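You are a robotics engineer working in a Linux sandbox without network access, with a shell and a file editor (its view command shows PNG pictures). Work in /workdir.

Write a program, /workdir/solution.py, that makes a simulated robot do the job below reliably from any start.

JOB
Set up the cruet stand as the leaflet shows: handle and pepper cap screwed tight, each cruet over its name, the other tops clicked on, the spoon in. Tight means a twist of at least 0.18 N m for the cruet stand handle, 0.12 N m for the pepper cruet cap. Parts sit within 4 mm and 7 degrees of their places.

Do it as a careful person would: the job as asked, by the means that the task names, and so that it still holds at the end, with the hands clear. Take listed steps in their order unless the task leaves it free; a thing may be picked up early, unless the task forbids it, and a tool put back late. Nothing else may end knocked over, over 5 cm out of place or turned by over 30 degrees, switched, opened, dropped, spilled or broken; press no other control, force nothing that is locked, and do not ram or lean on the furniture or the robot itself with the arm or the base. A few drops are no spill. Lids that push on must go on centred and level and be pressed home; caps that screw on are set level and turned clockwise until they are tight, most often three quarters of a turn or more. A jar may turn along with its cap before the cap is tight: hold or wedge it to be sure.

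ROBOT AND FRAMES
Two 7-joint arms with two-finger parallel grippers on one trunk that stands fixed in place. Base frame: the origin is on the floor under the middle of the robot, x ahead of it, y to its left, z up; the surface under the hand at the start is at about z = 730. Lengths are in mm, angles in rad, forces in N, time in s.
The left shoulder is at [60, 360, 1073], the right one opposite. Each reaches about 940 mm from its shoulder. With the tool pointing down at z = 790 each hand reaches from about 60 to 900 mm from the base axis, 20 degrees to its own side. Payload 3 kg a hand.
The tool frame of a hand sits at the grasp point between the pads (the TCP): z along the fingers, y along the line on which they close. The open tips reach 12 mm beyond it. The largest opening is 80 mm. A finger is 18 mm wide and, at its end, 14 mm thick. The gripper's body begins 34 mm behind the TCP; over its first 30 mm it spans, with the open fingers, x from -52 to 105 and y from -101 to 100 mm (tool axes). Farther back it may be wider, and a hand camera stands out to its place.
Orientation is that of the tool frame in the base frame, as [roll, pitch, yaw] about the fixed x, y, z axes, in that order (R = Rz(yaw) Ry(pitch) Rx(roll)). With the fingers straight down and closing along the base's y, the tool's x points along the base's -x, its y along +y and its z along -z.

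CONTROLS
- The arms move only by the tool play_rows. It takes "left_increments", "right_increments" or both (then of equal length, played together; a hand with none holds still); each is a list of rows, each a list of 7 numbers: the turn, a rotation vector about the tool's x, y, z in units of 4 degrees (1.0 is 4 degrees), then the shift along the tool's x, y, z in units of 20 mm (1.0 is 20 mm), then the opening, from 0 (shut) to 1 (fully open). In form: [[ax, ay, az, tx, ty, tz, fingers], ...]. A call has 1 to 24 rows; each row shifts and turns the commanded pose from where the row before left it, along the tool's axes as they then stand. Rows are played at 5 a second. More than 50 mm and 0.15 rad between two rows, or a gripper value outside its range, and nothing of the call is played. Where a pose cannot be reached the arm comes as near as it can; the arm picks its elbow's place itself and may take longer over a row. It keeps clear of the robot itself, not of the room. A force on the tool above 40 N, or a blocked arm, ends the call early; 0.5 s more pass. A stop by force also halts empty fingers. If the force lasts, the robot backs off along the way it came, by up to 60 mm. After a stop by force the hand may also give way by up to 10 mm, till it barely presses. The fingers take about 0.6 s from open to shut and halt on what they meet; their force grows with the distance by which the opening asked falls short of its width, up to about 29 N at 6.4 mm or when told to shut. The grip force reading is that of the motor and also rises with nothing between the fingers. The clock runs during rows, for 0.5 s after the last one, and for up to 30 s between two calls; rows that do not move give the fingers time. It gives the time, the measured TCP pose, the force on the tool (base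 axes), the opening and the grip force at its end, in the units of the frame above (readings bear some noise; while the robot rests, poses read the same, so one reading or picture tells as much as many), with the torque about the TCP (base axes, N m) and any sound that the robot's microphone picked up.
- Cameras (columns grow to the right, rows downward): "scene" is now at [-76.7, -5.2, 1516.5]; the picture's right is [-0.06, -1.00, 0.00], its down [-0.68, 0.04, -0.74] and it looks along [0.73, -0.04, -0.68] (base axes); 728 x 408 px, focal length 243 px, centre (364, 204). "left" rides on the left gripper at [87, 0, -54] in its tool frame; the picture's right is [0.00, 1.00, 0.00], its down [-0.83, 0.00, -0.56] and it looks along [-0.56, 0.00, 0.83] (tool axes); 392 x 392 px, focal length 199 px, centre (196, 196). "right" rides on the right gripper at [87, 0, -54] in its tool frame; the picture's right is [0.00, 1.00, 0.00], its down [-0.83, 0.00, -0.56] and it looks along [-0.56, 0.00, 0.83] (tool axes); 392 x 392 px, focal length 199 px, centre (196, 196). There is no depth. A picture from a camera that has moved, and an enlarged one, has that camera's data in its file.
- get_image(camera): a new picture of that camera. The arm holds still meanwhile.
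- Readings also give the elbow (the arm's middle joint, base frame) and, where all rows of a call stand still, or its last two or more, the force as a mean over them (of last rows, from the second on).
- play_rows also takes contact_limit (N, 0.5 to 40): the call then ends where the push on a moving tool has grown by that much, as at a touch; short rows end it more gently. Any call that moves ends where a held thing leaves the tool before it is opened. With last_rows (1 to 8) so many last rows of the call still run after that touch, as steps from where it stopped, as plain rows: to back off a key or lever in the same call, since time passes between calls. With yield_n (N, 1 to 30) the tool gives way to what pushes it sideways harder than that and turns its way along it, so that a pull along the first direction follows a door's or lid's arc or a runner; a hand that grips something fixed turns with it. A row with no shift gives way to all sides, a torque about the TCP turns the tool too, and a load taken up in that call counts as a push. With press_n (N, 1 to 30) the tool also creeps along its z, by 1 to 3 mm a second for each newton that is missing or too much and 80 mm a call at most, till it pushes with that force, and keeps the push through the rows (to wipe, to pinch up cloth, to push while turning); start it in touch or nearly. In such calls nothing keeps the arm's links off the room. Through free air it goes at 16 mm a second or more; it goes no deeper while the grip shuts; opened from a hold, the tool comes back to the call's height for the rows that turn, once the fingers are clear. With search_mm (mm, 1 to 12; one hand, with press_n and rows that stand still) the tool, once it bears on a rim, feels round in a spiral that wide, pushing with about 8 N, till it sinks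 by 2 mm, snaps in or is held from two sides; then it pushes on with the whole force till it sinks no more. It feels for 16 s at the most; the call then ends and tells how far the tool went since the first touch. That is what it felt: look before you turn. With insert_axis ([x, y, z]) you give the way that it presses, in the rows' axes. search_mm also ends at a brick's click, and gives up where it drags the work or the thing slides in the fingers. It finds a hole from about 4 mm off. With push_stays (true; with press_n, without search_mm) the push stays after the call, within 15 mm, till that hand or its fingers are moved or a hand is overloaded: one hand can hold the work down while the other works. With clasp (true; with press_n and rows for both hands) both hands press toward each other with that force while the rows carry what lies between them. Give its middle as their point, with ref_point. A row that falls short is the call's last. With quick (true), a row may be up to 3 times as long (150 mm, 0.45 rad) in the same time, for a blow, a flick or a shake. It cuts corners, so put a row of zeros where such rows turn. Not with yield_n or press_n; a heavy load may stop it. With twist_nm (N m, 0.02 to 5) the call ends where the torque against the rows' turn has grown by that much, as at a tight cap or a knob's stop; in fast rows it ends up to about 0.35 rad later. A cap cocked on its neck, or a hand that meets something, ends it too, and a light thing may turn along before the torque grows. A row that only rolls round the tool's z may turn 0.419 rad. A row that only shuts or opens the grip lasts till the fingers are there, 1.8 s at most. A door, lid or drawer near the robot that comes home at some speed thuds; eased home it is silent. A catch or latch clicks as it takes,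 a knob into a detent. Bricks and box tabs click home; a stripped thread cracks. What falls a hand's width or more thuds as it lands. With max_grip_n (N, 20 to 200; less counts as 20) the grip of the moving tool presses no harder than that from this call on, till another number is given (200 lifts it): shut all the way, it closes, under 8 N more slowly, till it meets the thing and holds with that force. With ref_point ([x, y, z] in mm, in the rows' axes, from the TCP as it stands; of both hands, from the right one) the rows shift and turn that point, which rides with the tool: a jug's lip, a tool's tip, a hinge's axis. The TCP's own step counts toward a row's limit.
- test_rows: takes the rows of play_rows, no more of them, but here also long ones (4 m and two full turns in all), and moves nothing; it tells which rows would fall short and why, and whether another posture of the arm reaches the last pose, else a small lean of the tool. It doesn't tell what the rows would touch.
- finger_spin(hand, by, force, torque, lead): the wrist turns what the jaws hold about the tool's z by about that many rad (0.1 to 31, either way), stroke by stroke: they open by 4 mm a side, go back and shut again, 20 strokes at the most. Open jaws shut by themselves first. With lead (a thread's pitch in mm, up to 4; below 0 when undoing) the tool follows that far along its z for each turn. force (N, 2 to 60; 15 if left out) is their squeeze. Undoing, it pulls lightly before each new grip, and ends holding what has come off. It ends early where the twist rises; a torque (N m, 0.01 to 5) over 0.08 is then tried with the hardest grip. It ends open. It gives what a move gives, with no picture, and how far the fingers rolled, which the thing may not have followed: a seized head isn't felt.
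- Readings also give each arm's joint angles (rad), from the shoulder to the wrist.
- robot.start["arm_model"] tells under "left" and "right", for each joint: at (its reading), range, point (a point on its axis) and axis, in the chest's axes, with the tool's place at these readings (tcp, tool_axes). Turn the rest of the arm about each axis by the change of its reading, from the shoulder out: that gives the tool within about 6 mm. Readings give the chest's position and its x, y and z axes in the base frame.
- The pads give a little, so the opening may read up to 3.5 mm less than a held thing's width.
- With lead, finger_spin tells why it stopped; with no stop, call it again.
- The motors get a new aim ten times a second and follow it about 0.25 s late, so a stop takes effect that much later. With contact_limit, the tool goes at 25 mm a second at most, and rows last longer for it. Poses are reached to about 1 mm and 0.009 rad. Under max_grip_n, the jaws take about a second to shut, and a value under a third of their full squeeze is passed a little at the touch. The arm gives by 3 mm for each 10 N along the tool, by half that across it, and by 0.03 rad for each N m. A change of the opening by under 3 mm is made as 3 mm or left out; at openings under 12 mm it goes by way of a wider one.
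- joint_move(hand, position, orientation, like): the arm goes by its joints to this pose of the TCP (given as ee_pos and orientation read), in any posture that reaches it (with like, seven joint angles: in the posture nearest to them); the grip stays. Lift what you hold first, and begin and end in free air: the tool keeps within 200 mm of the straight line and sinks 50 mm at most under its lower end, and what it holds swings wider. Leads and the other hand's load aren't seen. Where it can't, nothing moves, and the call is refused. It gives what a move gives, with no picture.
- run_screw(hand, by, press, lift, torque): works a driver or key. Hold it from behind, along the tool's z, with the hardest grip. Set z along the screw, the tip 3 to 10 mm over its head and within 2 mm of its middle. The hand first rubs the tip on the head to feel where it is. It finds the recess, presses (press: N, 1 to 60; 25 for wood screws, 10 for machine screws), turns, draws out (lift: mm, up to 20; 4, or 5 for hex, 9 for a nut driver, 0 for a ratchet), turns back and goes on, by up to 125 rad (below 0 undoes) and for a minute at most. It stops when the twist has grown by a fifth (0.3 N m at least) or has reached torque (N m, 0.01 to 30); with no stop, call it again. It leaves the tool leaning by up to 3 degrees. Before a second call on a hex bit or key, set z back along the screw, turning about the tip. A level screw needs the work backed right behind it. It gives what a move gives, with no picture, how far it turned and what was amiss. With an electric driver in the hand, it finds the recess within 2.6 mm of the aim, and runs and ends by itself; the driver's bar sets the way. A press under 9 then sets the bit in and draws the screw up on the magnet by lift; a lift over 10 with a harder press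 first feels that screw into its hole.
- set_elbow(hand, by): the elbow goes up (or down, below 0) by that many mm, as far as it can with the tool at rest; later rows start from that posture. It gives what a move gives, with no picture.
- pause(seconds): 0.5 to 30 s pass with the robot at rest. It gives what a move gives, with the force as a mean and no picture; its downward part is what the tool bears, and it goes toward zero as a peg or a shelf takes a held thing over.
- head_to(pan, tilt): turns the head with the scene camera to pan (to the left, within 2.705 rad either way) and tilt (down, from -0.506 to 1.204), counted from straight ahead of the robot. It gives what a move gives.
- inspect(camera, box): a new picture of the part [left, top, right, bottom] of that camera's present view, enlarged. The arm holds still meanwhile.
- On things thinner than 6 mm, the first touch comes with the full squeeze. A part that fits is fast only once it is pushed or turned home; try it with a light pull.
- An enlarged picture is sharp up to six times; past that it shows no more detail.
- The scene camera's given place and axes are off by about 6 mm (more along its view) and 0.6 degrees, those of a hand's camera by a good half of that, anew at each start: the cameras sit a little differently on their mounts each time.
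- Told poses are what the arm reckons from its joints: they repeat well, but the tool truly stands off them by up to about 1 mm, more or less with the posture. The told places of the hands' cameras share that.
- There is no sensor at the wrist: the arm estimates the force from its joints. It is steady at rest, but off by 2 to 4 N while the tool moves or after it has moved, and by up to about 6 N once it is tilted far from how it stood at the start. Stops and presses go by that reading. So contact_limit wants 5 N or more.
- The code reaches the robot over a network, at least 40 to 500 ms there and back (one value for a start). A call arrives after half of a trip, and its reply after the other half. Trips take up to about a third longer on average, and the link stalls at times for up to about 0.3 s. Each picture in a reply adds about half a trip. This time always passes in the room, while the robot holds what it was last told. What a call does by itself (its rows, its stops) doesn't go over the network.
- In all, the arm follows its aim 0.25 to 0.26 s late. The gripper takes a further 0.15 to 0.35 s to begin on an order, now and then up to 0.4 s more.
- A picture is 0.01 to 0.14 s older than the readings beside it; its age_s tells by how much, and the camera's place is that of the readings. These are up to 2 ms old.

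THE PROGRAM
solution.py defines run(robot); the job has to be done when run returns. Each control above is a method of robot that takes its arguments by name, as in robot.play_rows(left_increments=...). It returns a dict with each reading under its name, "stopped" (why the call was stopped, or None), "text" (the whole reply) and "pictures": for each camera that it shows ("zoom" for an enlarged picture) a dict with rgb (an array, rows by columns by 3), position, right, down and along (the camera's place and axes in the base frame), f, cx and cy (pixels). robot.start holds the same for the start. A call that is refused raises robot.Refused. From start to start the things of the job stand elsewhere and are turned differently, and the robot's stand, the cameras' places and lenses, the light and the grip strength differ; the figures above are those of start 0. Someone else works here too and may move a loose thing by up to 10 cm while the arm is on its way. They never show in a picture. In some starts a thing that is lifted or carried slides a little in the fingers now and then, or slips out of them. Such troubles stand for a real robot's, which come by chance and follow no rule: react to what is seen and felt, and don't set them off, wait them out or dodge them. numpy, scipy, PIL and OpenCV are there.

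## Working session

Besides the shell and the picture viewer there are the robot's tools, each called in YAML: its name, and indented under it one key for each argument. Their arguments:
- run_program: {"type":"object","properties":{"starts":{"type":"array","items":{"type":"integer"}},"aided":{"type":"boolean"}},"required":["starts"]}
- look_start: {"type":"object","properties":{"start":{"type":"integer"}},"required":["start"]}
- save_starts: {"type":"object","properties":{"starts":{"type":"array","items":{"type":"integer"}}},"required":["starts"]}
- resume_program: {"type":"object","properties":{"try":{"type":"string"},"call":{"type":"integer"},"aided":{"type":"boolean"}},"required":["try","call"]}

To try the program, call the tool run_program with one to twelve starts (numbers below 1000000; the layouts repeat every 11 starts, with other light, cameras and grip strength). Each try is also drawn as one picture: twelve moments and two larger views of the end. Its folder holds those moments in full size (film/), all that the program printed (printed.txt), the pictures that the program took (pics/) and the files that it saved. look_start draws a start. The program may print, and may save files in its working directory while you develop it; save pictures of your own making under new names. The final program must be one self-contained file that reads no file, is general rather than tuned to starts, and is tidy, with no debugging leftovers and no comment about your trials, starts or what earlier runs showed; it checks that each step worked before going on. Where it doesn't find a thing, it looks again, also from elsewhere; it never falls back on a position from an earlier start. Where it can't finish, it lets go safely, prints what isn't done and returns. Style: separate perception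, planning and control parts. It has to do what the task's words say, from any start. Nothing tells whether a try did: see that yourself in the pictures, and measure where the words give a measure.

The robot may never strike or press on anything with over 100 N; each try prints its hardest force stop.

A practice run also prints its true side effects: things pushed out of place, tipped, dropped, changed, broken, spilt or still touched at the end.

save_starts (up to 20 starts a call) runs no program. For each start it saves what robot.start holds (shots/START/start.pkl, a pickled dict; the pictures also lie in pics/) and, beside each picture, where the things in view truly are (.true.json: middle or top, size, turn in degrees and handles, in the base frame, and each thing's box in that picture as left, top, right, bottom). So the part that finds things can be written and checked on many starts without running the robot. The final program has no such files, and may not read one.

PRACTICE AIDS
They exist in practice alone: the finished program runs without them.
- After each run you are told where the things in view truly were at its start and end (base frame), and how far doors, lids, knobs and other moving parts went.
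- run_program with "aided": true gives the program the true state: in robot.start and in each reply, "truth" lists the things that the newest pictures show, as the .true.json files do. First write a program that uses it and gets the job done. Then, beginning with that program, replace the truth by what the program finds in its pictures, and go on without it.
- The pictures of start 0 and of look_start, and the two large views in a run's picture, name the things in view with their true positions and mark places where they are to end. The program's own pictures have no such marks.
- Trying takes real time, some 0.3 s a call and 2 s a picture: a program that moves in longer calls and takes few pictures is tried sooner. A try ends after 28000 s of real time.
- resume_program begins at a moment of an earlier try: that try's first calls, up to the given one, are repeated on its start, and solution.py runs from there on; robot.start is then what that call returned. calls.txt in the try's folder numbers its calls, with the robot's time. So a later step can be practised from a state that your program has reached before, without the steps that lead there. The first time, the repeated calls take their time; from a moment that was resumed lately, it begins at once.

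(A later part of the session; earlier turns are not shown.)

```bash
cd /workdir; cat src/c_perception.py
```

```text
# =============================================================================
# Perception
# =============================================================================

CREAM_LEVEL = np.array([215.0, 208.0, 190.0])
# How the hues look once the cream name disc reads CREAM_LEVEL: the mean and the spread of the
# logarithms of red over green and of green over blue.  Steel stands for all greys.
HUES = [(YELLOW, 0.18, 0.08, 1.20, 0.30), (YELLOW, 0.12, 0.08, 0.72, 0.13),
        (RED, 1.10, 0.35, 0.09, 0.09), (RED, 0.42, 0.15, 0.11, 0.07),
        (STEEL, 0.03, 0.06, 0.11, 0.085), (BLUE, -0.22, 0.15, -0.47, 0.18),
        (WOOD, 0.25, 0.06, 0.38, 0.06), (WOOD, 0.42, 0.09, 0.52, 0.09),
        (BAIZE, -0.37, 0.13, 0.28, 0.08)]


def colour_shares(rgb):
    """How well each pixel goes with each colour; greys are told apart by their brightness."""
    r, g, b = np.moveaxis(np.log(rgb + np.float32(12)), -1, 0)
    shares = np.zeros((CLEAR + 1,) + r.shape, np.float32)
    for colour, warm, warm_spread, yellow, yellow_spread in HUES:
        off = ((r - g - warm) / warm_spread) ** 2 + ((g - b - yellow) / yellow_spread) ** 2
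        shares[colour] += (1 + off / 6) ** -4
    shares /= shares.sum(0)
    light = (r + g + b) / 3
    shares[BLACK] = shares[STEEL] * np.interp(light, (2.75, 3.15, 4.6, 5.1), (0, 1, 1, 0))
    shares[[STEEL, CREAM]] = shares[STEEL] * np.interp(light, (3.7, 4.5), (0, 1))
    return np.moveaxis(shares, 0, -1)


def sample(image, pixels):
    flat = pixels.reshape(-1, pixels.shape[-2], 2).astype(np.float32) - 0.5
    found = cv2.remap(image, flat, None, cv2.INTER_LINEAR, borderMode=cv2.BORDER_REPLICATE)
    return found.reshape(pixels.shape[:-1] + image.shape[2:])


def told_pose(picture):
    axes = np.stack([picture["right"], picture["down"], picture["along"]], 1)
    return pose_of(Rotation.from_matrix(axes).as_matrix(), picture["position"])


class Camera:
    """A hand's camera: its told place on the tool, how far that is off, and its colour gains."""

    def __init__(self, picture, tool):
        self.mount = inverse(tool) @ told_pose(picture)
        self.f, self.size = picture["f"], len(picture["rgb"])
        self.error, self.gain = np.eye(4), np.ones(3, np.float32)


Edges = namedtuple("Edges", "point normal offset weight length")


class View:
    """One picture of a hand's camera."""

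    def __init__(self, camera, picture, tool, opening, load=None):
        self.camera, self.tool, self.riders = camera, tool, gripper_bodies(tool, opening)
        if load:
            self.riders.append(Body(load.shape, tool @ load.pose))
        self.told, self.f = told_pose(picture), picture["f"]
        self.centre = np.array([picture["cx"], picture["cy"]])
        self.rgb = cv2.GaussianBlur(np.asarray(picture["rgb"], np.float32), None, 0.7)
        self.size, self.shares, self.masks = np.array(self.rgb.shape[1::-1]), None, {}

    @property
    def pose(self):
        return self.told @ self.camera.error

    def project(self, points):
        """The pixels of points, and how many pixels a millimetre takes there."""
        local = carry(inverse(self.pose), points)
        scale = self.f / np.maximum(local[..., 2:], 1)
        return local[..., :2] * scale + self.centre, scale[..., 0]

    def shows(self, points, border=3):
        pixels, _ = self.project(points)
        return ((pixels > border) & (pixels < self.size - border)).all(-1)

    def meets(self, body, rays, limit, margin):
        eye = carry(inverse(body.pose), self.pose[:3, 3])
        return body.shape.blocks(eye, rays @ body.pose[:3, :3], limit, margin)

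    def colour_map(self, bodies):
        """The colours' shares, all zero beyond the picture and where known things are."""
        if self.shares is None:
            self.shares = (colour_shares(self.rgb * self.camera.gain) * 255).astype(np.uint8)
            self.shares[..., CLEAR] = 255
        cells = np.stack(np.meshgrid(*(np.arange(2, n, 4) for n in self.size)), -1)
        rays = unit(np.dstack([(cells - self.centre) / self.f, np.ones(cells.shape[:2])]))
        rays, free = rays.reshape(-1, 3) @ self.pose[:3, :3].T, True
        for body in self.riders + bodies:
            key = body.shape, body.pose.tobytes()
            if key not in self.masks:
                self.masks[key] = self.meets(body, rays, np.inf, 1.0)
            free = free & ~self.masks[key]
        free = cv2.resize(free.reshape(cells.shape[:2]).astype(np.uint8), tuple(self.size))
        return np.pad(self.shares * free[..., None], ((1, 1), (1, 1), (0, 0)))

    def visible_outline(self, body, bodies):
        lines = body.shape.outline(carry(inverse(body.pose), self.pose[:3, 3]), body.pose[2, :3])
        points = carry(body.pose, lines.point)
        rays = points - self.pose[:3, 3]
        seen = self.shows(points)
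        for other in [rider for rider in self.riders if rider.shape is not body.shape] + bodies:
            seen &= ~self.meets(other, unit(rays), np.linalg.norm(rays, axis=1) - 2.5, 0.7)
        return selected(lines, seen)

    def edges(self, lines, pose, reach):
        """For each outline point, the best edge in the picture within a reach of it."""
        points, normals = carry(pose, lines.point), lines.outward @ pose[:3, :3].T
        pixels, scale = self.project(points)
        across = (self.project(points + normals)[0] - pixels)[:, None]
        pixel = 1 / scale[:, None]
        step = np.maximum(reach / 12, 0.35 * pixel)
        offsets = step * np.arange(-13, 14)
        fine, wide = np.maximum(step, 0.8 * pixel), np.maximum(step + 1.7 * pixel, 0.7)
        inner, before, after, outer = sample(self.rgb, pixels[:, None] + across * np.stack(
            [offsets + side for side in (-wide, -fine, fine, wide)])[..., None]) * self.camera.gain
        slope = np.linalg.norm(after - before, axis=-1)
        contrast = np.linalg.norm(outer - inner, axis=-1) / (30 + (outer + inner).mean(-1) / 2)
        rows = np.arange(len(points))
        within, without = colour_shares(np.stack([inner, outer]))[:, rows, :, lines.inside].swapaxes(0, 1)
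        plain = lines.inside[:, None] == CLEAR
        agreement = np.where(plain, 0.8, 0.1 + 0.3 * within + 0.6 * np.maximum(within - without, 0))
        merit = (agreement * contrast ** 2 / (contrast ** 2 + 0.15 ** 2))[:, 1:-1]
        merit *= (slope[:, 1:-1] >= slope[:, :-2]) & (slope[:, 1:-1] > slope[:, 2:])
        best = (merit * np.exp(-(offsets[:, 1:-1] / (reach + pixel)) ** 2)).argmax(1)
        a, b, c = (slope[rows, best + k] for k in range(3))
        peak = np.clip((a - c) / (2 * (a + c - 2 * b) - 1e-6), -0.5, 0.5)
        return Edges(points, normals, step[:, 0] * (best - 12 + peak), merit[rows, best],
                     lines.length * np.where(plain[:, 0], 0.35, 1))

    def noise(self, point):
        """How far an edge near a point may lie off for the picture's own reasons."""
        return 0.15 + (0.5 + 0.0012 * self.f) / self.project(point)[1]


def twist_rows(edges, about):
    """How edges move along their normals for a shift (mm) and a turn (degrees) about a point."""
    return np.hstack([edges.normal, np.radians(np.cross(edges.point - about, edges.normal))])


def twisted(twist, about):
    size = np.linalg.norm(twist[3:])
    return shift(twist[:3]) @ turn(twist[3:] / (size + 1e-12), size, about)


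def trust(edges, residual, tolerance):
    return edges.weight * edges.length / (1 + (residual / tolerance) ** 2) ** 2


Fit = namedtuple("Fit", "pose support seen")
LOOSE = (20, 20, 20, 25, 25, 25)
LEVEL = (20, 20, 1e-3, 1e-4, 1e-4, 25)
IN_HAND, SLIDING = (0.8, 0.7, 0.8, 0.4, 0.8, 0.4), (3, 0.7, 3, 0.7, 5, 0.7)
SEATED, UNSURE = (0.6, 0.6, 0.3, 0.5, 0.5, 0.5), (1.5, 1.5, 2, 2, 2, 2)
FAR, NEAR = (6, 4, 2.5, 1.5, 1), (2.5, 1.5, 1)
NOTHING = Fit(None, 0, 0)
LEAST_SUPPORT, STAND_SUPPORT, STRAY_SUPPORT = 0.2, 0.32, 0.38
FLOORS = np.array([0, 6, 12, 17])


def fit(body, views, bodies, spread=LOOSE, reaches=FAR, axes=np.eye(3), about=None):
    """Moves a body till its outline lies on the pictures' edges.

    `spread` tells how far it may shift along and turn about the given axes.  The result's
    support is the part of the visible outline that has an edge; `seen` is that outline's length.
    """
    shape, pose = body
    about = carry(pose, shape.centre) if about is None else about
    prior = np.zeros((8, 7))
    prior[:6, :6] = np.kron(np.eye(2), axes.T) / np.reshape(spread, (6, 1))
    prior[6, 6] = 1 / shape.vagueness
    prior[7, 3:6] = pose[:3, 2] * 10 * shape.is_round
    state, support, seen = np.zeros(7), 0, 0
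    for reach in reaches:
        found = [(view, view.visible_outline(Body(shape, pose), bodies)) for view in views
                 if view.shows(about, -shape.radius * view.project(about)[1])]
        found = [(view.edges(lines, pose, reach), view.noise(about))
                 for view, lines in found if len(lines.point)]
        if not found:
            return Fit(body.pose, 0, 0)
        edges = joined([edges for edges, _ in found])
        noise = np.concatenate([np.full(len(e.point), noise) for e, noise in found])
        rows = np.hstack([twist_rows(edges, about + state[:3]), np.ones((len(noise), 1))])
        change = np.append(np.zeros(6), state[6])
        for _ in range(5):
            weight = trust(edges, edges.offset - rows @ change, 0.6 * reach + noise) / noise ** 2 / 10
            known = np.append(state[:6], 0)
            change = np.linalg.solve(rows.T * weight @ rows + prior.T @ prior,
                                     rows.T * weight @ edges.offset - prior.T @ prior @ known)
        pose = twisted(change[:6], about + state[:3]) @ pose
        state, seen = known + change, edges.length.sum()
        support = trust(edges, edges.offset - rows @ change, 3 * noise).sum() / seen
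    return Fit(pose, support, seen)


def rough_places(part, views, bodies, region, floors, count):
    """The poses at rest within a region that match the pictures' colours best."""
    shape, grain, maps = part.shape, part.grain, [view.colour_map(bodies) for view in views]

    def read(k, pixels, moves, colour):
        """The shares of a colour and whether they are known, for each move of the pixels."""
        column, row = (np.clip(np.add.outer(*(np.clip(v[..., i], -9e3, 9e3).astype(np.int16)
                                              for v in (moves + 1, pixels + 0.5))),
                               0, maps[k].shape[1 - i] - 1) for i in (0, 1))
        index = (row.astype(np.int32) * maps[k].shape[1] + column) * (CLEAR + 1)
        return maps[k].take(index + np.int32(colour)), maps[k].take(index + CLEAR) > 0

    def scores(group, turns):
        middle, gain, looks = group.mean(0), 0, np.zeros((len(group), len(turns)))
        for k, view in enumerate(views):
            if view.shows(middle, -shape.radius * view.project(middle)[1]):
                toward = unit(view.pose[:3, 3] - middle)
                points, outward, colours = map(
                    np.array, zip(*(shape.rough_outline(toward @ r, r[2]) for r in turns)))
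                (inside, known_in), (outside, known_out) = (read(k, view.project(
                    middle + (points + side * grain * outward - part.anchor) @ turns.swapaxes(1, 2)
                )[0], view.project(group)[0] - view.project(middle)[0], colours)
                    for side in (-1.6, 2.2))
                known = known_in & known_out
                gain += (known * (inside.astype(np.int16) - outside)).mean(-1) / 255
                looks += known.mean(-1)
        return gain / (looks + 0.5)

    grid = np.stack(np.meshgrid(*(np.arange(a, b, 2.0 * grain) for a, b in zip(*region)), [0]), -1)
    found = []
    for tilt in part.tilts:
        steps = 1 if shape.is_round and tilt % 180 == 0 else int(np.clip(1.6 * shape.radius, 24, 96))
        turns = (turn(UP, np.arange(steps) * 360 / steps) @ turn(X, tilt))[:, :3, :3]
        height = -((shape.points - part.anchor) @ turns[0, 2]).min()
        anchors = np.concatenate([grid.reshape(-1, 3) + (floor + height) * UP for floor in floors])
        if grain == 1:
            votes, looks = np.sum([read(k, np.zeros(2), view.project(anchors)[0], part.colour)
                                   for k, view in enumerate(views)], 0)
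            votes = votes / 255 / (looks + 0.3)
            anchors = anchors[np.argsort(-votes)[:min((votes > 0.35).sum(), 8000)]]
        cells = anchors[:, :2] // (40 * np.sqrt(grain)) @ (1, 1000)
        for cell in np.unique(cells):
            group = anchors[cells == cell]
            table = scores(group, turns)
            i, j = np.unravel_index(np.argsort(-table, None)[:40], table.shape)
            found += zip(table[i, j], pose_of(turns[j], group[i] - turns[j] @ part.anchor))
    kept = []
    for score, pose in sorted(found, key=lambda entry: -entry[0]):
        if len(kept) == count or score < max([0.02] + [0.5 * best for best, _ in kept]):
            break
        if all(apart(shape, pose, other) > 10 * grain for _, other in kept):
            kept.append((score, pose))
    return [pose for _, pose in kept]


def apart(shape, a, b):
    """How far the ends of a shape's axis lie from each other in two poses."""
    ends = [(0, 0, 0), 2 * shape.centre * UP]
    return np.linalg.norm(carry(a, ends) - carry(b, ends), axis=1).max()


def gap(body, bodies):
    """The least distance from a body to the others; below zero where it reaches into them."""
    points = carry(body.pose, body.shape.points)
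    return min((shape.distance(carry(inverse(pose), points)).min() for shape, pose in bodies),
               default=np.inf)


def fit_resting(part, pose, views, bodies, board, reaches=FAR):
    """Fits a part as it usually rests on the ground, or freely if that explains clearly more."""
    shape, ground = part.shape, [Body(BOARD, board), Body(TABLE, board)]
    free = fit(Body(shape, pose), views, bodies, LOOSE, reaches)
    fits = [free._replace(support=free.support * 0.8 - 0.01 * abs(
        gap(Body(shape, free.pose), bodies + ground)))]
    for start in (free.pose, pose):
        axis, centre = start[:3, 2], carry(start, shape.centre)
        tilt = min(part.tilts, key=lambda usual: abs(usual - angle_between(axis, UP)))
        level = turn(UP, heading(np.cross(UP, axis) if tilt % 180 else start[:3, 0])) @ turn(X, tilt)
        level = lowered(shape, placed(level, centre - carry(level, shape.centre)),
                        floor_under(centre, board))
        rest = fit(Body(shape, level), views, bodies, LEVEL, reaches[1:])
        if gap(Body(shape, rest.pose), bodies + ground) > -2:
            fits.append(rest._replace(support=rest.support * (1 if tilt == part.tilts[0] else 0.9)))
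            if rest.support > fits[0].support:
                break
    return max(fits, key=merit)


def floor_under(point, board):
    """The height of the board's or the table's top at a point."""
    on_board = (np.abs(carry(inverse(board), point)[:2]) < BOARD.solids[0].half[:2]).all()
    return board[2, 3] + BOARD_THICKNESS * on_board


def merit(found):
    return found.support * found.seen ** 0.3


def balance(camera, view, base):
    """Sets a camera's colour gains from the cream name disc."""
    _, i, j = NAMES["mustard cruet"]
    ring = Turned.spun([12, PLATE], np.arange(40) * np.pi / 20) + (i * PITCH, j * PITCH, 0)
    camera.gain = (CREAM_LEVEL / np.percentile(
        sample(view.rgb, view.project(carry(base, ring))[0]), 65, 0)).astype(np.float32)


def calibrate(camera, views, base):
    """Fits a camera's mount and the base's pose to pictures of the names from several sides.

    Gives the base's pose, and whether all the pictures agree with it.
    """
    prior = np.diag(1 / np.array([50, 50, 6, 1e-4, 1e-4, 20, 4, 4, 4, 0.5, 0.5, 0.5]) ** 2)
    camera.error, state = np.eye(4), np.zeros(12)
    for reach in (12, 8, 5, 3, 2, 1.5, 1):
        found, rows = [], []
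        for view in views:
            lines = view.visible_outline(Body(BASE, base), [])
            found.append(view.edges(selected(lines, lines.inside != STEEL), base, reach))
            rows.append(np.hstack([twist_rows(found[-1], base[:3, 3]), -twist_rows(
                found[-1], view.pose[:3, 3]) @ np.kron(np.eye(2), view.pose[:3, :3])]))
        edges, rows, change = joined(found), np.vstack(rows), np.zeros(12)
        for _ in range(4):
            weight = trust(edges, edges.offset - rows @ change, reach + 0.5) / 2
            change = np.linalg.solve(rows.T * weight @ rows + prior,
                                     rows.T * weight @ edges.offset - prior @ state)
        base = twisted(change[:6], base[:3, 3]) @ base
        camera.error, state = camera.error @ twisted(change[6:], np.zeros(3)), state + change
    fits = [fit(Body(BASE, base), [view], [], LEVEL, FAR) for view in views]
    return base, all(apart(BASE, one.pose, base) < 3 and one.support > 0.3 for one in fits)


def find_large(name, views, bodies, region, floor):
    """The best fit of the base, the board or the leaflet, which all stand level."""
    part = PARTS[name]
    return max((fit(Body(part.shape, pose), views, bodies, LEVEL, (20, 10) * (part.grain > 1) + FAR)
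                for pose in rough_places(part, views, bodies, region, [floor], 3)),
               key=merit, default=NOTHING)


def square(centre, reach):
    return centre[:2] - reach, centre[:2] + reach


# grip: the part's pose in the tool frame.  taken: that pose when it was gripped, or last slid.
Held = namedtuple("Held", "name hand width grip taken")


class Scene:
    """What is known of where the things are."""

    def __init__(self):
        self.parts, self.poses, self.held = dict(PARTS), {}, None
        self.on_stand, self.supports = ["base"], {}

    def body(self, name):
        return Body(self.parts[name].shape, self.poses[name])

    def centre(self, name):
        return carry(self.poses[name], self.parts[name].shape.centre)

    def load(self, hand):
        """What a hand holds, in its tool frame."""
        held = self.held
        return Body(self.parts[held.name].shape, held.grip) if held and held.hand == hand else None

    def loose(self):
        return [name for name in self.poses if self.parts[name].host and name not in self.on_stand]

    def fixed(self, *shapes):
        return [Body(shape, self.poses["board"]) for shape in shapes if "board" in self.poses]

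    def things(self, *without):
        """Everything that rests on the board or the table."""
        without += ("board", self.held and self.held.name)
        return self.fixed(HOLDERS) + [self.body(name) for name in self.poses if name not in without]

    def obstacles(self, *without):
        return self.things(*without) + self.fixed(BOARD, TABLE)

    def seat(self, name):
        part = self.parts[name]
        return self.poses[part.host] @ part.seat

    def hold(self, name, hand, width, grip):
        self.held = Held(name, hand, width, grip, grip)

    def drop(self, tool):
        """Notes that the held part has left the hand, and so lies somewhere below."""
        name, pose = self.held.name, tool @ self.held.grip
        floor = floor_under(pose[:3, 3], self.poses["board"])
        self.poses[name], self.held = lowered(self.parts[name].shape, pose, floor), None

    def uncap(self):
        """Notes that the hand holds the pepper cap alone, and that its cruet has to be looked for."""
        name, held = "pepper cruet", self.held
        self.parts[name] = PARTS[name]
        self.poses["pepper cap"] = self.seat("pepper cap")
        self.hold("pepper cap", held.hand, held.width, held.grip @ PARTS["pepper cap"].seat)
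        del self.poses[name]

    def move_stand(self, pose):
        change = pose @ inverse(self.poses["base"])
        self.poses.update({name: change @ self.poses[name] for name in self.on_stand})

    def refit_board(self, views):
        board = self.poses["board"]
        self.poses["board"] = fit(assembled(board, self.fixed(BOARD, HOLDERS)), views, [], LEVEL).pose

    def standing(self, name):
        """An upright thing as it stands on the ground; the base comes with all that is on it."""
        names = self.on_stand if name == "base" else [name]
        shape, pose = assembled(self.poses[name], map(self.body, names)) if names[1:] else self.body(name)
        floor = floor_under(pose[:3, 3], self.poses["board"])
        return Body(shape, raised(pose, floor - pose[2, 3])), self.things(*names)

    def track(self, name, views):
        """Fits an upright thing near its last place, and tells whether the last picture shows it there.

        Seen from the side, its height is left a little free: there an arm's own error shows most.
        """
        body, bodies = self.standing(name)
        steep = unit(views[-1].pose[:3, 3] - self.centre(name))[2]
        found = fit(body, views, bodies, (*LEVEL[:2], 2.3 - 2 * steep ** 2, *LEVEL[3:]))
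        last = fit(Body(body.shape, found.pose), views[-1:], bodies, UNSURE, NEAR)
        moved = apart(body.shape, found.pose, body.pose) > 5
        if (found.support < (STAND_SUPPORT if moved else LEAST_SUPPORT)
                or last.support < LEAST_SUPPORT and last.seen > 0.6 * found.seen / len(views)):
            return False
        if name == "base":
            self.move_stand(found.pose)
        self.poses[name] = found.pose
        return True

    def find_stand(self, views):
        """Searches round the stand's last place for it."""
        (shape, base), bodies = self.standing("base")
        part = PARTS["base"]._replace(shape=shape, grain=2)
        starts = rough_places(part, views, bodies, square(base[:3, 3], 180), [base[2, 3]], 4)
        found = max((fit(Body(shape, pose), views, bodies, LEVEL, (10,) + FAR)
                     for pose in [base, *starts]), key=merit)
        if found.support > STAND_SUPPORT:
            self.move_stand(found.pose)
        return found.support > STAND_SUPPORT

    def search(self, part, views, bodies, region, guesses=(), leaning=False):
        """The best fit of a part at rest within a region; it may also lean on something."""
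        board, searched = self.poses["board"], part._replace(tilts=part.tilts + (30, 60, 110) * leaning)
        starts = rough_places(searched, views, bodies, region, board[2, 3] + FLOORS, 5)
        return max((fit_resting(part, pose, views, bodies, board) for pose in [*starts, *guesses]),
                   key=merit, default=NOTHING)

    def find(self, name, views, region, leaning=False):
        """Searches a region for a loose part, and tells whether it is there."""
        found = self.search(self.parts[name], views, self.things(name), region,
                            [self.poses[name]] if name in self.poses else [], leaning)
        if found.support > LEAST_SUPPORT:
            self.poses[name], self.supports[name] = found.pose, found.support
        return found.support > LEAST_SUPPORT

    def still_there(self, name, views):
        """Whether a loose part shows as well as it did, unless the pictures hardly show its place."""
        found = fit(self.body(name), views, self.things(name), LEVEL, NEAR)
        return (found.seen < 5 * self.parts[name].shape.radius
                or found.support > 0.6 * self.supports.get(name, 0.4))

    def refit(self, name, views):
        """Refines a loose part's pose, and tells whether the last picture still shows it there."""
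        part, bodies = self.parts[name], self.things(name)
        last = max((fit(self.body(name), views[-1:], bodies, *how)
                    for how in ((UNSURE, NEAR), (LEVEL, FAR))), key=merit)
        if (last.support < max(LEAST_SUPPORT, 0.5 * self.supports.get(name, 0))
                or apart(part.shape, last.pose, self.poses[name]) > 6):
            return False
        self.poses[name] = fit_resting(part, last.pose, views, bodies, self.poses["board"]).pose
        return True

    def track_host(self, name, views):
        """Fits a part that is to take another one, and tells whether it is still there."""
        there = self.track("base" if name in self.on_stand else name, views)
        if there and name in self.on_stand[1:]:
            self.poses[name] = fit(Body(self.parts[name].shape, self.seat(name)), views,
                                   self.things(name), SEATED, NEAR).pose
        return there

    def is_seated(self, name, views, tolerance):
        """Fits a part at its seat, and tells whether it sits there."""
        shape, seat = self.parts[name].shape, self.seat(name)
        found = fit(Body(shape, seat), views, self.things(name), UNSURE)
        there = found.support > LEAST_SUPPORT
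        seated = there and apart(shape, found.pose, seat) < tolerance + 4 * shape.vagueness
        self.poses[name] = seat if seated else found.pose if there else self.poses[name]
        return seated

    def notice_strays(self, views):
        """Takes those parts off the stand's list that clearly show somewhere else."""
        for name in self.on_stand[1:]:
            seated = fit(self.body(name), views, self.things(name), UNSURE)
            found = self.search(self.parts[name], views, self.things(), square(self.centre(name), 250))
            if (found.support > max(STRAY_SUPPORT, seated.support)
                    and found.seen > 8 * self.parts[name].shape.radius):
                self.on_stand.remove(name)
                self.poses[name] = found.pose

    def refit_held(self, view):
        """Fits the held part to a picture; it counts as having slid only on clear evidence."""
        held, tool = self.held, view.tool
        shape, down = self.parts[held.name].shape, -UP + tool[2, 1] * tool[:3, 1]

        def fitted(slide, spread):
            return fit(Body(shape, shift(slide * down) @ tool @ held.taken), [view], [], spread, FAR,
                       tool[:3, :3], tool[:3, 3])

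        best = firm = fitted(0, IN_HAND)
        sight = carry(tool @ held.taken, shape.centre) - view.pose[:3, 3]
        for slide in range(0, 40, 8) if angle_between(sight, down) > 25 else [0]:
            found = fitted(slide, SLIDING)
            if found.support > max(LEAST_SUPPORT, (1.3 if slide else 1.15) * best.support):
                best = found
            if best.support > 0.8 * self.supports.get(held.name, 0.4):
                break
        if best.support > LEAST_SUPPORT:
            grip = inverse(tool) @ best.pose
            self.held = held._replace(grip=grip, taken=held.taken if best is firm else grip)
        self.poses[held.name] = tool @ self.held.grip
        return best
```

```bash
cd /workdir; cat src/d_planning.py
```

```text
# =============================================================================
# Planning
# =============================================================================

HANDS = {"left": 1, "right": -1}
AMPLE, TIGHT = 12.0, 2.5    # gaps between the robot and other things: plenty, and the least
PLAY = 5.0                  # gap between an open finger and the thing that it takes or leaves
RUN_UP = 50.0               # the open hand comes and goes this far along its fingers
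DROPS = (3.0, 10.0)         # how far above the board a thing may be let go: as a rule, and at most
CAP_GRIP, CAP_STROKE = 75.0, 110.0      # the fingers' height on the pepper cruet, and their turn
ARM_RADII = np.array([50, 55, 62, 62, 58, 58, 62])


class Kinematics:
    """The postures of one arm, in closed form for a row of angles of its last joint."""

    UPPER, FORE, BEND, OFFSET, HAND = 316.0, 384.0, 82.5, 88.0, 207.0

    def __init__(self, start, hand):
        model = self.model = start["arm_model"][hand]
        self.chest = shift(start["chest position"])
        self.shoulder = carry(self.chest, model["point"][0])
        self.limits = np.array(model["range"])
        self.signs = np.where((np.arange(7) % 2 == 0) & (hand == "left"), -1, 1)

    def tool_at(self, joints):
        model, pose = self.model, self.chest
        for axis, change, point in zip(model["axis"], joints - model["at"], model["point"]):
            pose = pose @ turn(axis, np.degrees(change), point)
        return pose @ pose_of(np.transpose(model["tool_axes"]), model["tcp"])

    def room(self, joints):
        return np.minimum(joints - self.limits[:, 0], self.limits[:, 1] - joints).min(-1)

    def postures(self, tools, count):
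        """Joint angles, room to the joints' limits, wrist, elbow and wrist axis of each."""
        def inner(a, b):
            return dot(a, b)[..., None]

        def swing(a, b, axis):
            return np.arctan2(inner(np.cross(a, b), axis), inner(a, b))

        x, y, z, tcp = (tools[:, None, :3, i] for i in range(4))
        q7 = np.linspace(*self.limits[6], count + 2)[None, 1:-1, None] * self.signs[6]
        side = np.sin(q7) * y - np.cos(q7) * x
        wrist = tcp - self.HAND * z - self.OFFSET * side - self.shoulder
        upper, fore = np.hypot(self.UPPER, self.BEND), np.hypot(self.FORE, self.BEND)
        stretch = (inner(wrist, wrist) - upper ** 2 - fore ** 2) / (2 * upper * fore)
        q4 = (np.arccos(np.clip(stretch, -1, 1)) + np.arctan2(self.BEND, self.UPPER)
              + np.arctan2(self.BEND, self.FORE))
        along = self.FORE + self.UPPER * np.cos(q4) + self.BEND * np.sin(q4)
        across = self.BEND * np.cos(q4) - self.UPPER * np.sin(q4) - self.BEND
        cosine = along / np.hypot(inner(wrist, z), inner(wrist, side))
        wrist_axis, found = np.cross(side, z), []
        for flip in (1, -1):
            q6 = np.arctan2(inner(wrist, side), inner(wrist, z))
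            q6 = (q6 + flip * np.arccos(np.clip(cosine, -1, 1)) + 1.5) % (2 * np.pi) - 1.5
            forearm = np.cos(q6) * z + np.sin(q6) * side
            normal = (wrist - along * forearm) / across
            elbow_axis = np.cross(forearm, normal)
            arm = np.cos(q4) * forearm - np.sin(q4) * normal
            q1, q2 = np.arctan2(arm[..., 1:2], arm[..., :1]), np.arccos(np.clip(arm[..., 2:], -1, 1))
            elbow = self.UPPER * arm + self.BEND * np.cross(elbow_axis, arm)
            for q1, q2 in ((q1, q2), (q1 - np.pi * np.sign(q1), -q2)):
                q3 = swing(np.concatenate([-np.sin(q1), np.cos(q1), 0 * q1], -1), elbow_axis, arm)
                q5 = swing(elbow_axis, wrist_axis, forearm)
                joints = np.concatenate([q1, q2, q3, q4, q5, q6, q7 + 0 * q1], -1) * self.signs
                room = np.minimum(self.room(joints), q4[..., 0] - 0.55)
                found.append((joints, np.where(np.maximum(stretch, cosine)[..., 0] < 1, room, -1),
                              wrist + self.shoulder, elbow + self.shoulder, wrist_axis))
        return [np.concatenate(field, 1) for field in zip(*found)]

    def best(self, tools, near=None, count=36):
        """The easiest posture for each tool pose: its joints, its room and balls round the arm."""
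        tools = np.reshape(tools, (-1, 4, 4))
        joints, room, wrist, elbow, axis = self.postures(tools, count)
        strain = (np.abs(joints) @ [0.2, 0, 0.2, 0, 0.08, 0, 0] - 3 * np.minimum(room, 0.4)
                  - elbow[..., 2] / 500 + 20 * (room < 0.05))
        if near is not None:
            strain += 0.3 * np.abs(joints - near).sum(-1)
        pick = np.arange(len(tools)), strain.argmin(1)
        wrist, elbow, axis = wrist[pick], elbow[pick], axis[pick]
        balls = np.stack([*(tools[:, :3, 3] - back * tools[:, :3, 2] for back in (195, 245)),
                          wrist + 30 * axis, wrist - 30 * axis,
                          *(wrist + (elbow - wrist) * part for part in (0.2, 0.4, 0.7))], 1)
        return joints[pick], room[pick], balls

    def keeps_posture(self, joints, start, end):
        """Whether the joints can go smoothly along a straight way, and have room at its end."""
        for choices, room in zip(*self.postures(subdivide([start, end], 40, 8), 72)[:2]):
            steps = np.where(room > 0.05, np.abs(choices - joints).max(-1), np.inf)
            if steps.min() > 0.6:
                return False
            joints = choices[(steps - 0.5 * np.minimum(room, 0.4)).argmin()]
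        return self.room(joints) > min(0.25, self.best(end)[1][0] - 0.05)


def gripper_points():
    """Points on the shut gripper, the side to which each opens, and the extra room it needs."""
    palm, finger = (np.concatenate([carry(s.place, s.surface(spacing)) for s in shape.solids])
                    for shape, spacing in ((PALM, 15), (FINGER, 6)))
    palm, finger = palm[PALM.distance(palm) > -1], finger[FINGER.distance(finger) > -1]
    side = np.repeat([0, 1, -1], [len(palm), len(finger), len(finger)])
    return np.vstack([palm, finger, finger * (1, -1, 1)]), side, 4.0 * (side == 0)


HAND_POINTS, HAND_SIDES, HAND_SLACK = gripper_points()


def least_gaps(points, slack, bodies):
    """For each row of points, the least gap to the bodies; the flat ground may come nearer."""
    flat = np.float32(points).reshape(-1, 3)
    slack, columns = np.broadcast_to(slack, points.shape[:-1]).ravel(), flat.T.copy()
    gaps, reach = np.full(len(flat), AMPLE), slack.max() + AMPLE
    low, high = columns.min(1), columns.max(1)
    for shape, pose in bodies:
        corners = carry(pose, shape.corners)
        start, end = corners.min(0) - reach, corners.max(0) + reach
        if (start < high).all() and (end > low).all():
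            near = np.flatnonzero((columns[2] < end[2]) & (columns[1] > start[1]) & (
                columns[1] < end[1]) & (columns[0] > start[0]) & (columns[0] < end[0]))
            found = shape.distance(carry(inverse(pose), flat[near])) - slack[near]
            gaps[near] = np.minimum(gaps[near], found + 1.5 * (shape in (BOARD, TABLE)))
    return gaps.reshape(points.shape[:-1]).min(-1)


def hand_gaps(tools, openings, bodies):
    """The least gap between the gripper and the bodies, for each tool pose."""
    halves, gaps = np.broadcast_to(openings, len(tools)) / 2, np.empty(len(tools))
    for i in range(0, len(tools), 200):
        batch = slice(i, i + 200)
        points = HAND_POINTS + np.multiply.outer(np.outer(halves[batch], HAND_SIDES), Y)
        gaps[batch] = least_gaps(carry(tools[batch], points), HAND_SLACK, bodies)
    return gaps


Grasps = namedtuple("Grasps", "tool width cost")        # the tool's pose in the part's frame
Station = namedtuple("Station", "pose lift")            # a part at rest, and its way up from there
Access = namedtuple("Access", "cost tool joints")       # for each grasp and side, at a station
Move = namedtuple("Move", "name hand width source target station", defaults=(None, None))
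STRAIGHT_UP = np.outer([20, 50, 90], UP)


def grasps_of(part):
    """The ways to hold a part between the pads with nothing else of the gripper touching it."""
    found = []
    for low, high, radius in part.bands:
        line = np.outer(np.arange(low, high, 0.25), UP)
        spots = [(0, 3), (0, 7)] + [(0, 9), (4, 8), (-4, 8)] * (high - low < 25)
        spots += [(0, 10), (6.5, 10), (-6.5, 10), (7, 5), (-7, 5)] * (high - low < 12)
        heights = np.linspace(low, high, 2 * max(1, round((high - low) / 16)) + 1)[1::2]
        for height, lean, roll, (across, along) in product(heights, range(0, 170, 10), (0, 180), spots):
            tool = shift(0, 0, height) @ pointing(0, lean, roll) @ shift(-across, 0, -along)
            on_pad = carry(inverse(tool), line)
            touch = 0.25 * ((np.abs(on_pad[:, 0]) < 8.5) & (np.abs(on_pad[:, 2] - 3) < 8.5)).sum()
            if touch >= 4.5:
                found.append((tool, 2 * radius, 5 / touch + 0.04 * np.hypot(across, along - 3)
                              + (0.5 + 1.2 * (40 < lean < 140)) * (roll == 0)
                              + abs(height - part.shape.centre[2] - 10) / 150))
    for roll, across, along in product((0, 180), (-4, 0, 4), (3, 7)) if part.length else ():
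        found.append((shift(0, 0, part.length / 2) @ turn(X, 90) @ turn(Y, 90) @ turn(UP, roll)
                      @ shift(across, 0, -along), part.length, 1.5 + 0.04 * abs(across)))
    grasps = Grasps(*map(np.array, zip(*found)))
    itself = [Body(part.shape, turn(UP, -part.spins[0]))]
    fitting = hand_gaps(grasps.tool, grasps.width + 2, itself) > 0.3
    for back in (0, 8, 16, 30):
        fitting &= hand_gaps(drawn_back(grasps.tool, back), grasps.width + 2 * PLAY, itself) > 2
    return selected(grasps, fitting)


def presses_of(part):
    """The ways to push on a part's top with the shut fingers: by their ends, edge or side."""
    leans, top = np.array([0, 20, 35, 50, 70, 90]), shift(0, 0, part.shape.points[:, 2].max())
    tools = [top @ pointing(0, lean, 180) @ shift(9 * (lean > 0), 0, -4 if lean == 90 else -12)
             for lean in leans]
    return Grasps(np.array(tools), np.full(len(leans), 2.0), 3.0 * (leans % 90 > 0))


def seat_station(part, host, post):
    """A part's seat on its host; the way up leads away from the stand's post, under the handle."""
    pose = host @ part.seat
    away = (pose[:3, 3] - post) * (1, 1, 0)
    aside = 30 * unit(away) * (np.linalg.norm(away) > 10)
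    return Station(pose, np.array([part.depth / 2 * UP, (part.depth + 6) * UP, *(
        aside + (part.depth + rise) * UP for rise in (16, 50, 90, 130))]))


def carried_along(part, tool, old, new):
    """The tool pose for the same grasp once a part is known to be at a new pose."""
    spin, period = heading((inverse(new) @ old)[:3, 0]), part.spins[1] - part.spins[0]
    if period >= 90:
        spin = period * round(spin / period)
    return new @ turn(UP, spin) @ inverse(old) @ tool


def from_above(cruet):
    """The right hand's pose on the pepper cap at the start of a stroke."""
    return placed(pointing(70, 0), cruet[:3, 3] + CAP_GRIP * UP)


def side_grip(cruet):
    """The left hand's pose on the body of the lifted pepper cruet."""
    return drawn_back(placed(pointing(-75, 105), carry(cruet, 18 * UP)), 3)


def looking_at(camera, point, attitude, distance, aim=(0, -0.18)):
    """The tool pose that shows a point at a distance, at a place in the picture (focal lengths)."""
    mount = attitude @ camera.mount
    return placed(attitude, point - distance * mount[:3, :3] @ unit([*aim, 1]) - mount[:3, 3])


def calibration_poses(camera, side, point):
    views = [(-20, 30, 180, 260), (-85, 40, 180, 270), (15, 55, 180, 270),
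             (0, 35, 180, 340, (0.6, -0.3)), (0, 35, 180, 340, (-0.6, -0.3)), (-30, 5, 180, 260),
             (-70, 10, 0, 300), (0, 0, 0, 300)]
    return [looking_at(camera, point, pointing(side * azimuth, lean, roll), *rest)
            for azimuth, lean, roll, *rest in views]


def overview_poses(camera, point):
    """Pairs of tool poses that show a point from above, the closest first."""
    for lean, distance in ((32, 330), (42, 360), (50, 420), (20, 360)):
        for middle in (0, 0.25, -0.25):
            yield [looking_at(camera, point, pointing(0, lean, 180), distance, (middle + aside, -0.18))
                   for aside in (-0.25, 0.25)]


def staging(hand, tool):
    """A pose high up and near the robot, where an arm may change its posture."""
    x, y, z = tool[:3, 3]
    return placed(tool, (min(x, 570), HANDS[hand] * max(HANDS[hand] * y, -30), max(z, TABLE_HEIGHT + 370)))


class Planner:
    """Chooses hands, grasps, put-down spots, viewpoints and the ways between them."""

    def __init__(self, start):
        self.arms = {hand: Kinematics(start, hand) for hand in HANDS}
        self.known_grasps, self.shunned = {}, []

    def grasps(self, part):
        if part.shape not in self.known_grasps:
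            self.known_grasps[part.shape] = grasps_of(part)
        return self.known_grasps[part.shape]

    def strain(self, hand, tools, bodies):
        """An arm's cost and joints at tool poses; no cost is higher than out of reach or blocked."""
        joints, room, balls = self.arms[hand].best(tools, count=12)
        gaps = least_gaps(balls, ARM_RADII, bodies)
        cost = 4 * np.maximum(0.4 - room, 0) + 0.05 * (AMPLE - gaps)
        for other, tool in self.shunned:
            alike = np.linalg.norm((tools - tool)[:, :3] * (1, 1, 1, 0.02), axis=(1, 2)) < 0.6
            cost += 3 * alike * (other == hand)
        return np.where((room > 0.1) & (gaps > TIGHT), cost, np.inf), joints

    def access(self, part, grasps, station, bodies, wanted=True):
        """How well each hand can take a part from a station, or leave it there, with each grasp."""
        tools = station.pose @ turn(UP, part.spins) @ grasps.tool[:, None]
        count, tools = tools.shape[:2], tools.reshape(-1, 4, 4)
        widths = np.repeat(grasps.width, count[1])
        gaps = np.where(np.repeat(wanted & (grasps.width > 0), count[1]) & (tools[:, 2, 2] < 0.3)
                        & (np.abs(tools[:, 2, 1]) < 0.75), AMPLE, 0)
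        itself = [Body(part.shape, station.pose)]
        stages = [(back, 0 * UP, []) for back in (0, 15, 32)]
        stages += [(RUN_UP, rise * UP, itself) for rise in (0, 40, 85)]
        stages += [(0, offset, []) for offset in station.lift]
        for back, offset, more in stages:
            live = np.flatnonzero(gaps > TIGHT)
            gaps[live] = np.minimum(gaps[live], hand_gaps(
                shift(offset) @ drawn_back(tools[live], back), widths[live] + 2 * PLAY, bodies + more))
        live, found = np.flatnonzero(gaps > TIGHT), {}
        movable = [body for body in bodies if body.shape is not HOLDERS]
        live = live[hand_gaps(tools[live], widths[live] - 2, movable) > 1]
        for hand in HANDS:
            cost, joints = np.full(len(tools), np.inf), np.zeros((len(tools), 7))
            if len(live):
                strain, joints[live] = self.strain(hand, tools[live], bodies)
                above, _ = self.strain(hand, raised(drawn_back(tools[live], RUN_UP), 100), [])
                cost[live] = (6 / gaps[live] + 3 * np.abs(tools[live, 2, 1]) + 0.5 * tools[live, 2, 2]
                              + strain + above / 2)
            found[hand] = Access(*(a.reshape(count + a.shape[1:]) for a in (cost, tools, joints)))
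        return found

    @staticmethod
    def link(name, grasps, source, target, station):
        """The cheapest move with one hand and one grasp between two stations, if there is any."""
        least, move = np.inf, None
        for hand in source:
            a, b = source[hand], target[hand]
            costs = (grasps.cost[:, None, None] + a.cost[:, :, None] + b.cost[:, None]
                     + 0.2 * np.linalg.norm(a.joints[:, :, None] - b.joints[:, None], axis=-1))
            i, j, k = np.unravel_index(costs.argmin(), costs.shape)
            if costs[i, j, k] < least:
                least = costs[i, j, k]
                move = Move(name, hand, grasps.width[i], a.tool[i, j], b.tool[i, k], station)
        return move

    @staticmethod
    def spots(part, board, bodies, liking):
        """Stations on free parts of the board; `liking` scores places."""
        shape, things = part.shape, [body for body in bodies if body.shape not in (BOARD, TABLE)]
        places = carry(board, [(x, y, BOARD_THICKNESS) for x in range(-110, 111, 10)
                               for y in range(-320, 321, 10)])
        room = np.min([thing.shape.distance(carry(inverse(thing.pose), places + 8 * UP))
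                       for thing in things], 0) - np.hypot(*shape.points.T[:2]).max()
        for drop, tilt in product(DROPS, part.tilts):
            if drop > DROPS[0] and not tilt % 180:
                continue
            score = np.where(room > AMPLE, np.minimum(room, 60) + liking(places), -np.inf)
            for _ in range(6):
                place = places[score.argmax()]
                if not np.isfinite(score.max()):
                    break
                score[np.linalg.norm(places - place, axis=1) < 50] = -np.inf
                for azimuth in range(0, 360, 45 if tilt % 180 else 360):
                    pose = shift(place) @ turn(UP, azimuth) @ turn(X, tilt) @ shift(-shape.centre)
                    pose = lowered(shape, pose, place[2] + drop)
                    on_board = np.abs(carry(inverse(board) @ pose, shape.corners)) < BOARD.solids[0].half
                    if gap(Body(shape, pose), things) > AMPLE and (on_board[:, :2].all() or not tilt):
                        yield Station(pose, STRAIGHT_UP)

    def departure(self, name, scene, bodies):
        """The grasps for a part, and the hands' access to it where it is now."""
        part, pose, held = scene.parts[name], scene.poses[name], scene.held
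        grasps = self.grasps(part)
        if held:
            tool = turn(UP, -part.spins[0]) @ inverse(held.grip)
            grasps = joined([grasps, Grasps(tool[None], [held.width], [0])])
            cost = np.append(np.full(len(grasps.cost) - 1, np.inf), 0)[:, None]
            tools = np.tile(pose @ inverse(held.grip), (len(cost), 1, 1, 1))
            joints = self.arms[held.hand].best(tools[0])[0]
            return grasps, {held.hand: Access(cost, tools, joints[None])}
        others = [body for body in bodies if body.shape not in (BOARD, TABLE, HOLDERS, LEAFLET)]
        rest = gap(Body(part.shape, pose), others)
        free = all(gap(Body(part.shape, raised(pose, rise)), others) > min(rest, 0) - 1.5
                   for rise in (5, 12, 25))
        return grasps, self.access(part, grasps, Station(pose, STRAIGHT_UP), bodies, free)

    def transfer(self, name, scene, stations, ignored=(), at_once=True):
        """The next move that takes a part to one of the stations, at once or by way of a spot."""
        part, bodies = scene.parts[name], scene.obstacles(name, *ignored)
        grasps, source = self.departure(name, scene, bodies)
        usable = np.any([np.isfinite(access.cost).any(1) for access in source.values()], 0)
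        if not usable.any():
            return None
        for station in stations * at_once:
            move = self.link(name, grasps, source, self.access(part, grasps, station, bodies, usable),
                             station)
            if move:
                return move
        target = self.access(part, grasps, stations[0], bodies)
        if not any(np.isfinite(access.cost).any() for access in target.values()):
            return None
        board = scene.poses["board"]
        for spot in self.spots(part, board, bodies,
                               lambda places: -np.abs(places[:, 1]) / 8 - places[:, 0] / 12):
            move = self.link(name, grasps, source, self.access(part, grasps, spot, bodies, usable), spot)
            rest = Station(lowered(part.shape, spot.pose, board[2, 3] + BOARD_THICKNESS), spot.lift)
            if move and self.link(name, grasps, self.access(part, grasps, rest, bodies), target, None):
                return move
        return None

    def clearing(self, name, scene, *places):
        """A move that takes a part to a spot away from some places."""
        def liking(spots):
            distances = np.linalg.norm(spots[:, None] - np.array(places), axis=-1).min(1)
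            return np.minimum(distances, 190) - np.abs(spots[:, 1]) / 10 - spots[:, 0] / 4

        spots = list(self.spots(scene.parts[name], scene.poses["board"], scene.obstacles(name), liking))
        return self.transfer(name, scene, spots) if spots else None

    def next_move(self, name, scene, stations):
        """A move toward the stations, or else one that clears the way for it."""
        move = self.transfer(name, scene, stations)
        if move:
            return move
        places = scene.centre(name), stations[0].pose[:3, 3]
        distances = {other: np.linalg.norm(scene.centre(other) - places, axis=1).min()
                     for other in scene.loose() if other != name}
        near = [other for other in sorted(distances, key=distances.get) if distances[other] < 170]
        for count in range(1, len(near) + 1):
            if self.transfer(name, scene, stations, near[:count]):
                return next(filter(None, (self.clearing(other, scene, *places)
                                          for other in near[count - 1::-1])), None)
        return None

    def pressing(self, name, scene, station):
        """The move that pushes a seated top home with the shut fingers."""
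        presses = presses_of(scene.parts[name])
        access = self.access(scene.parts[name], presses, station, scene.obstacles(name))
        return self.link(name, presses, access, access, station)

    def hemmed_in(self, scene):
        """The loose parts that will be hard to get at once the stand is built up to their turn."""
        future = copy(scene)
        future.poses = dict(scene.poses)
        for name in [name for name in ORDER if name in future.loose()]:
            bodies = future.obstacles(name)
            if name != "handle" and "handle" in future.poses:
                bodies.append(Body(PARTS["handle"].shape, future.poses["handle"] @ turn(UP, -35)))
            grasps, source = self.departure(name, future, bodies)
            if sum((grasps.cost[:, None] + access.cost < 5).sum() for access in source.values()) < 3:
                yield name
            if scene.parts[name].host in future.poses:
                future.poses[name] = future.seat(name)

    def open_above(self, pose, scene):
        """Whether the pepper cruet, at a pose, stands where the right hand can turn a cap on it."""
        tools = from_above(pose) @ turn(UP, np.linspace(0, CAP_STROKE, 6))
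        return pose[2, 2] > 0.99 and self.workable(
            "right", [*tools, raised(tools[0], 135), raised(tools[-1], 135)], 44,
            scene.obstacles("pepper cruet", "pepper cap")).all()

    def capping_spots(self, scene):
        """Stations for the pepper cruet that are open above, best to the right of the stand."""
        best = scene.centre("base") + (-90, -160, 0)
        spots = self.spots(scene.parts["pepper cruet"], scene.poses["board"],
                           scene.obstacles("pepper cruet"),
                           lambda places: -np.linalg.norm(places - best, axis=1) / 3)
        return [spot for spot in spots if self.open_above(spot.pose, scene)]

    def meeting(self, grip, bodies):
        """Where the right hand holds the cruet up, and where the left hand then takes its body."""
        for place in ((600, -60, 1010), (540, -60, 1010), (540, -60, 1070), (600, -60, 1090)):
            upper = placed(pointing(60, 0), place)
            lower = side_grip(upper @ grip)
            if self.workable("left", [drawn_back(lower, back) for back in (0, 70, 150)], 70, bodies).all():
                return upper
        return None

    def escape(self, hand, tool, opening, bodies, load, post):
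        """The freest way up and away from where a hand is."""
        aside, back = shift(30 * unit((tool[:3, 3] - post) * (1, 1, 0))), drawn_back(tool, RUN_UP)
        ways = [[back, raised(back, 60)]] * (not load) + [[raised(tool, 90)]]
        ways += [[raised(tool, rise), *(aside @ raised(tool, rise + more) for more in (10, 50))]
                 for rise in (5, 20, 46)]
        return max(ways, key=lambda way: np.minimum(6, self.gaps_along(
            hand, subdivide([tool, *way], 6, 8), opening, bodies, load)).min().round())

    def gaps_along(self, hand, tools, opening, bodies, load=None):
        """The least gap that arm, gripper and load leave to the bodies at each of the tool poses."""
        balls = self.arms[hand].best(tools, count=12)[2]
        gaps = np.minimum(hand_gaps(tools, opening, bodies), least_gaps(balls, ARM_RADII, bodies))
        if load:
            gaps = np.minimum(gaps, least_gaps(
                carry(tools @ load.pose, load.shape.points[::5]), 0, bodies))
        return gaps

    def crossings(self, hand, start, end, opening, bodies, load):
        """Ways up, across and down between two tool poses that keep clear, the lowest first."""
        low = min(start[2, 3], end[2, 3])
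        for height in np.arange(low, max(low, TABLE_HEIGHT + 370) + 60, 30):
            way = [raised(pose, max(height - pose[2, 3], 0)) for pose in (start, end)]
            if self.gaps_along(hand, subdivide(way[:1] + way, 20, 8), opening, bodies, load).min() > 9:
                yield way + [end]

    def stops(self, hand, start, end, scene):
        """High and free tool poses, with their joints, on the way from one posture to another."""
        for joints in np.linspace(start, end, 8)[1:-1]:
            tool = self.arms[hand].tool_at(joints)
            tool = raised(tool, max(TABLE_HEIGHT + 330 - tool[2, 3], 0))
            if self.gaps_along(hand, tool[None], 80, scene.obstacles(), scene.load(hand))[0] > 9:
                yield tool, joints

    def workable(self, hand, tools, opening, bodies):
        """Which of the tool poses an arm reaches with plenty of room."""
        tools = np.array(tools)
        return np.isfinite(self.strain(hand, tools, bodies)[0]) & (hand_gaps(tools, opening, bodies) > 9)
```

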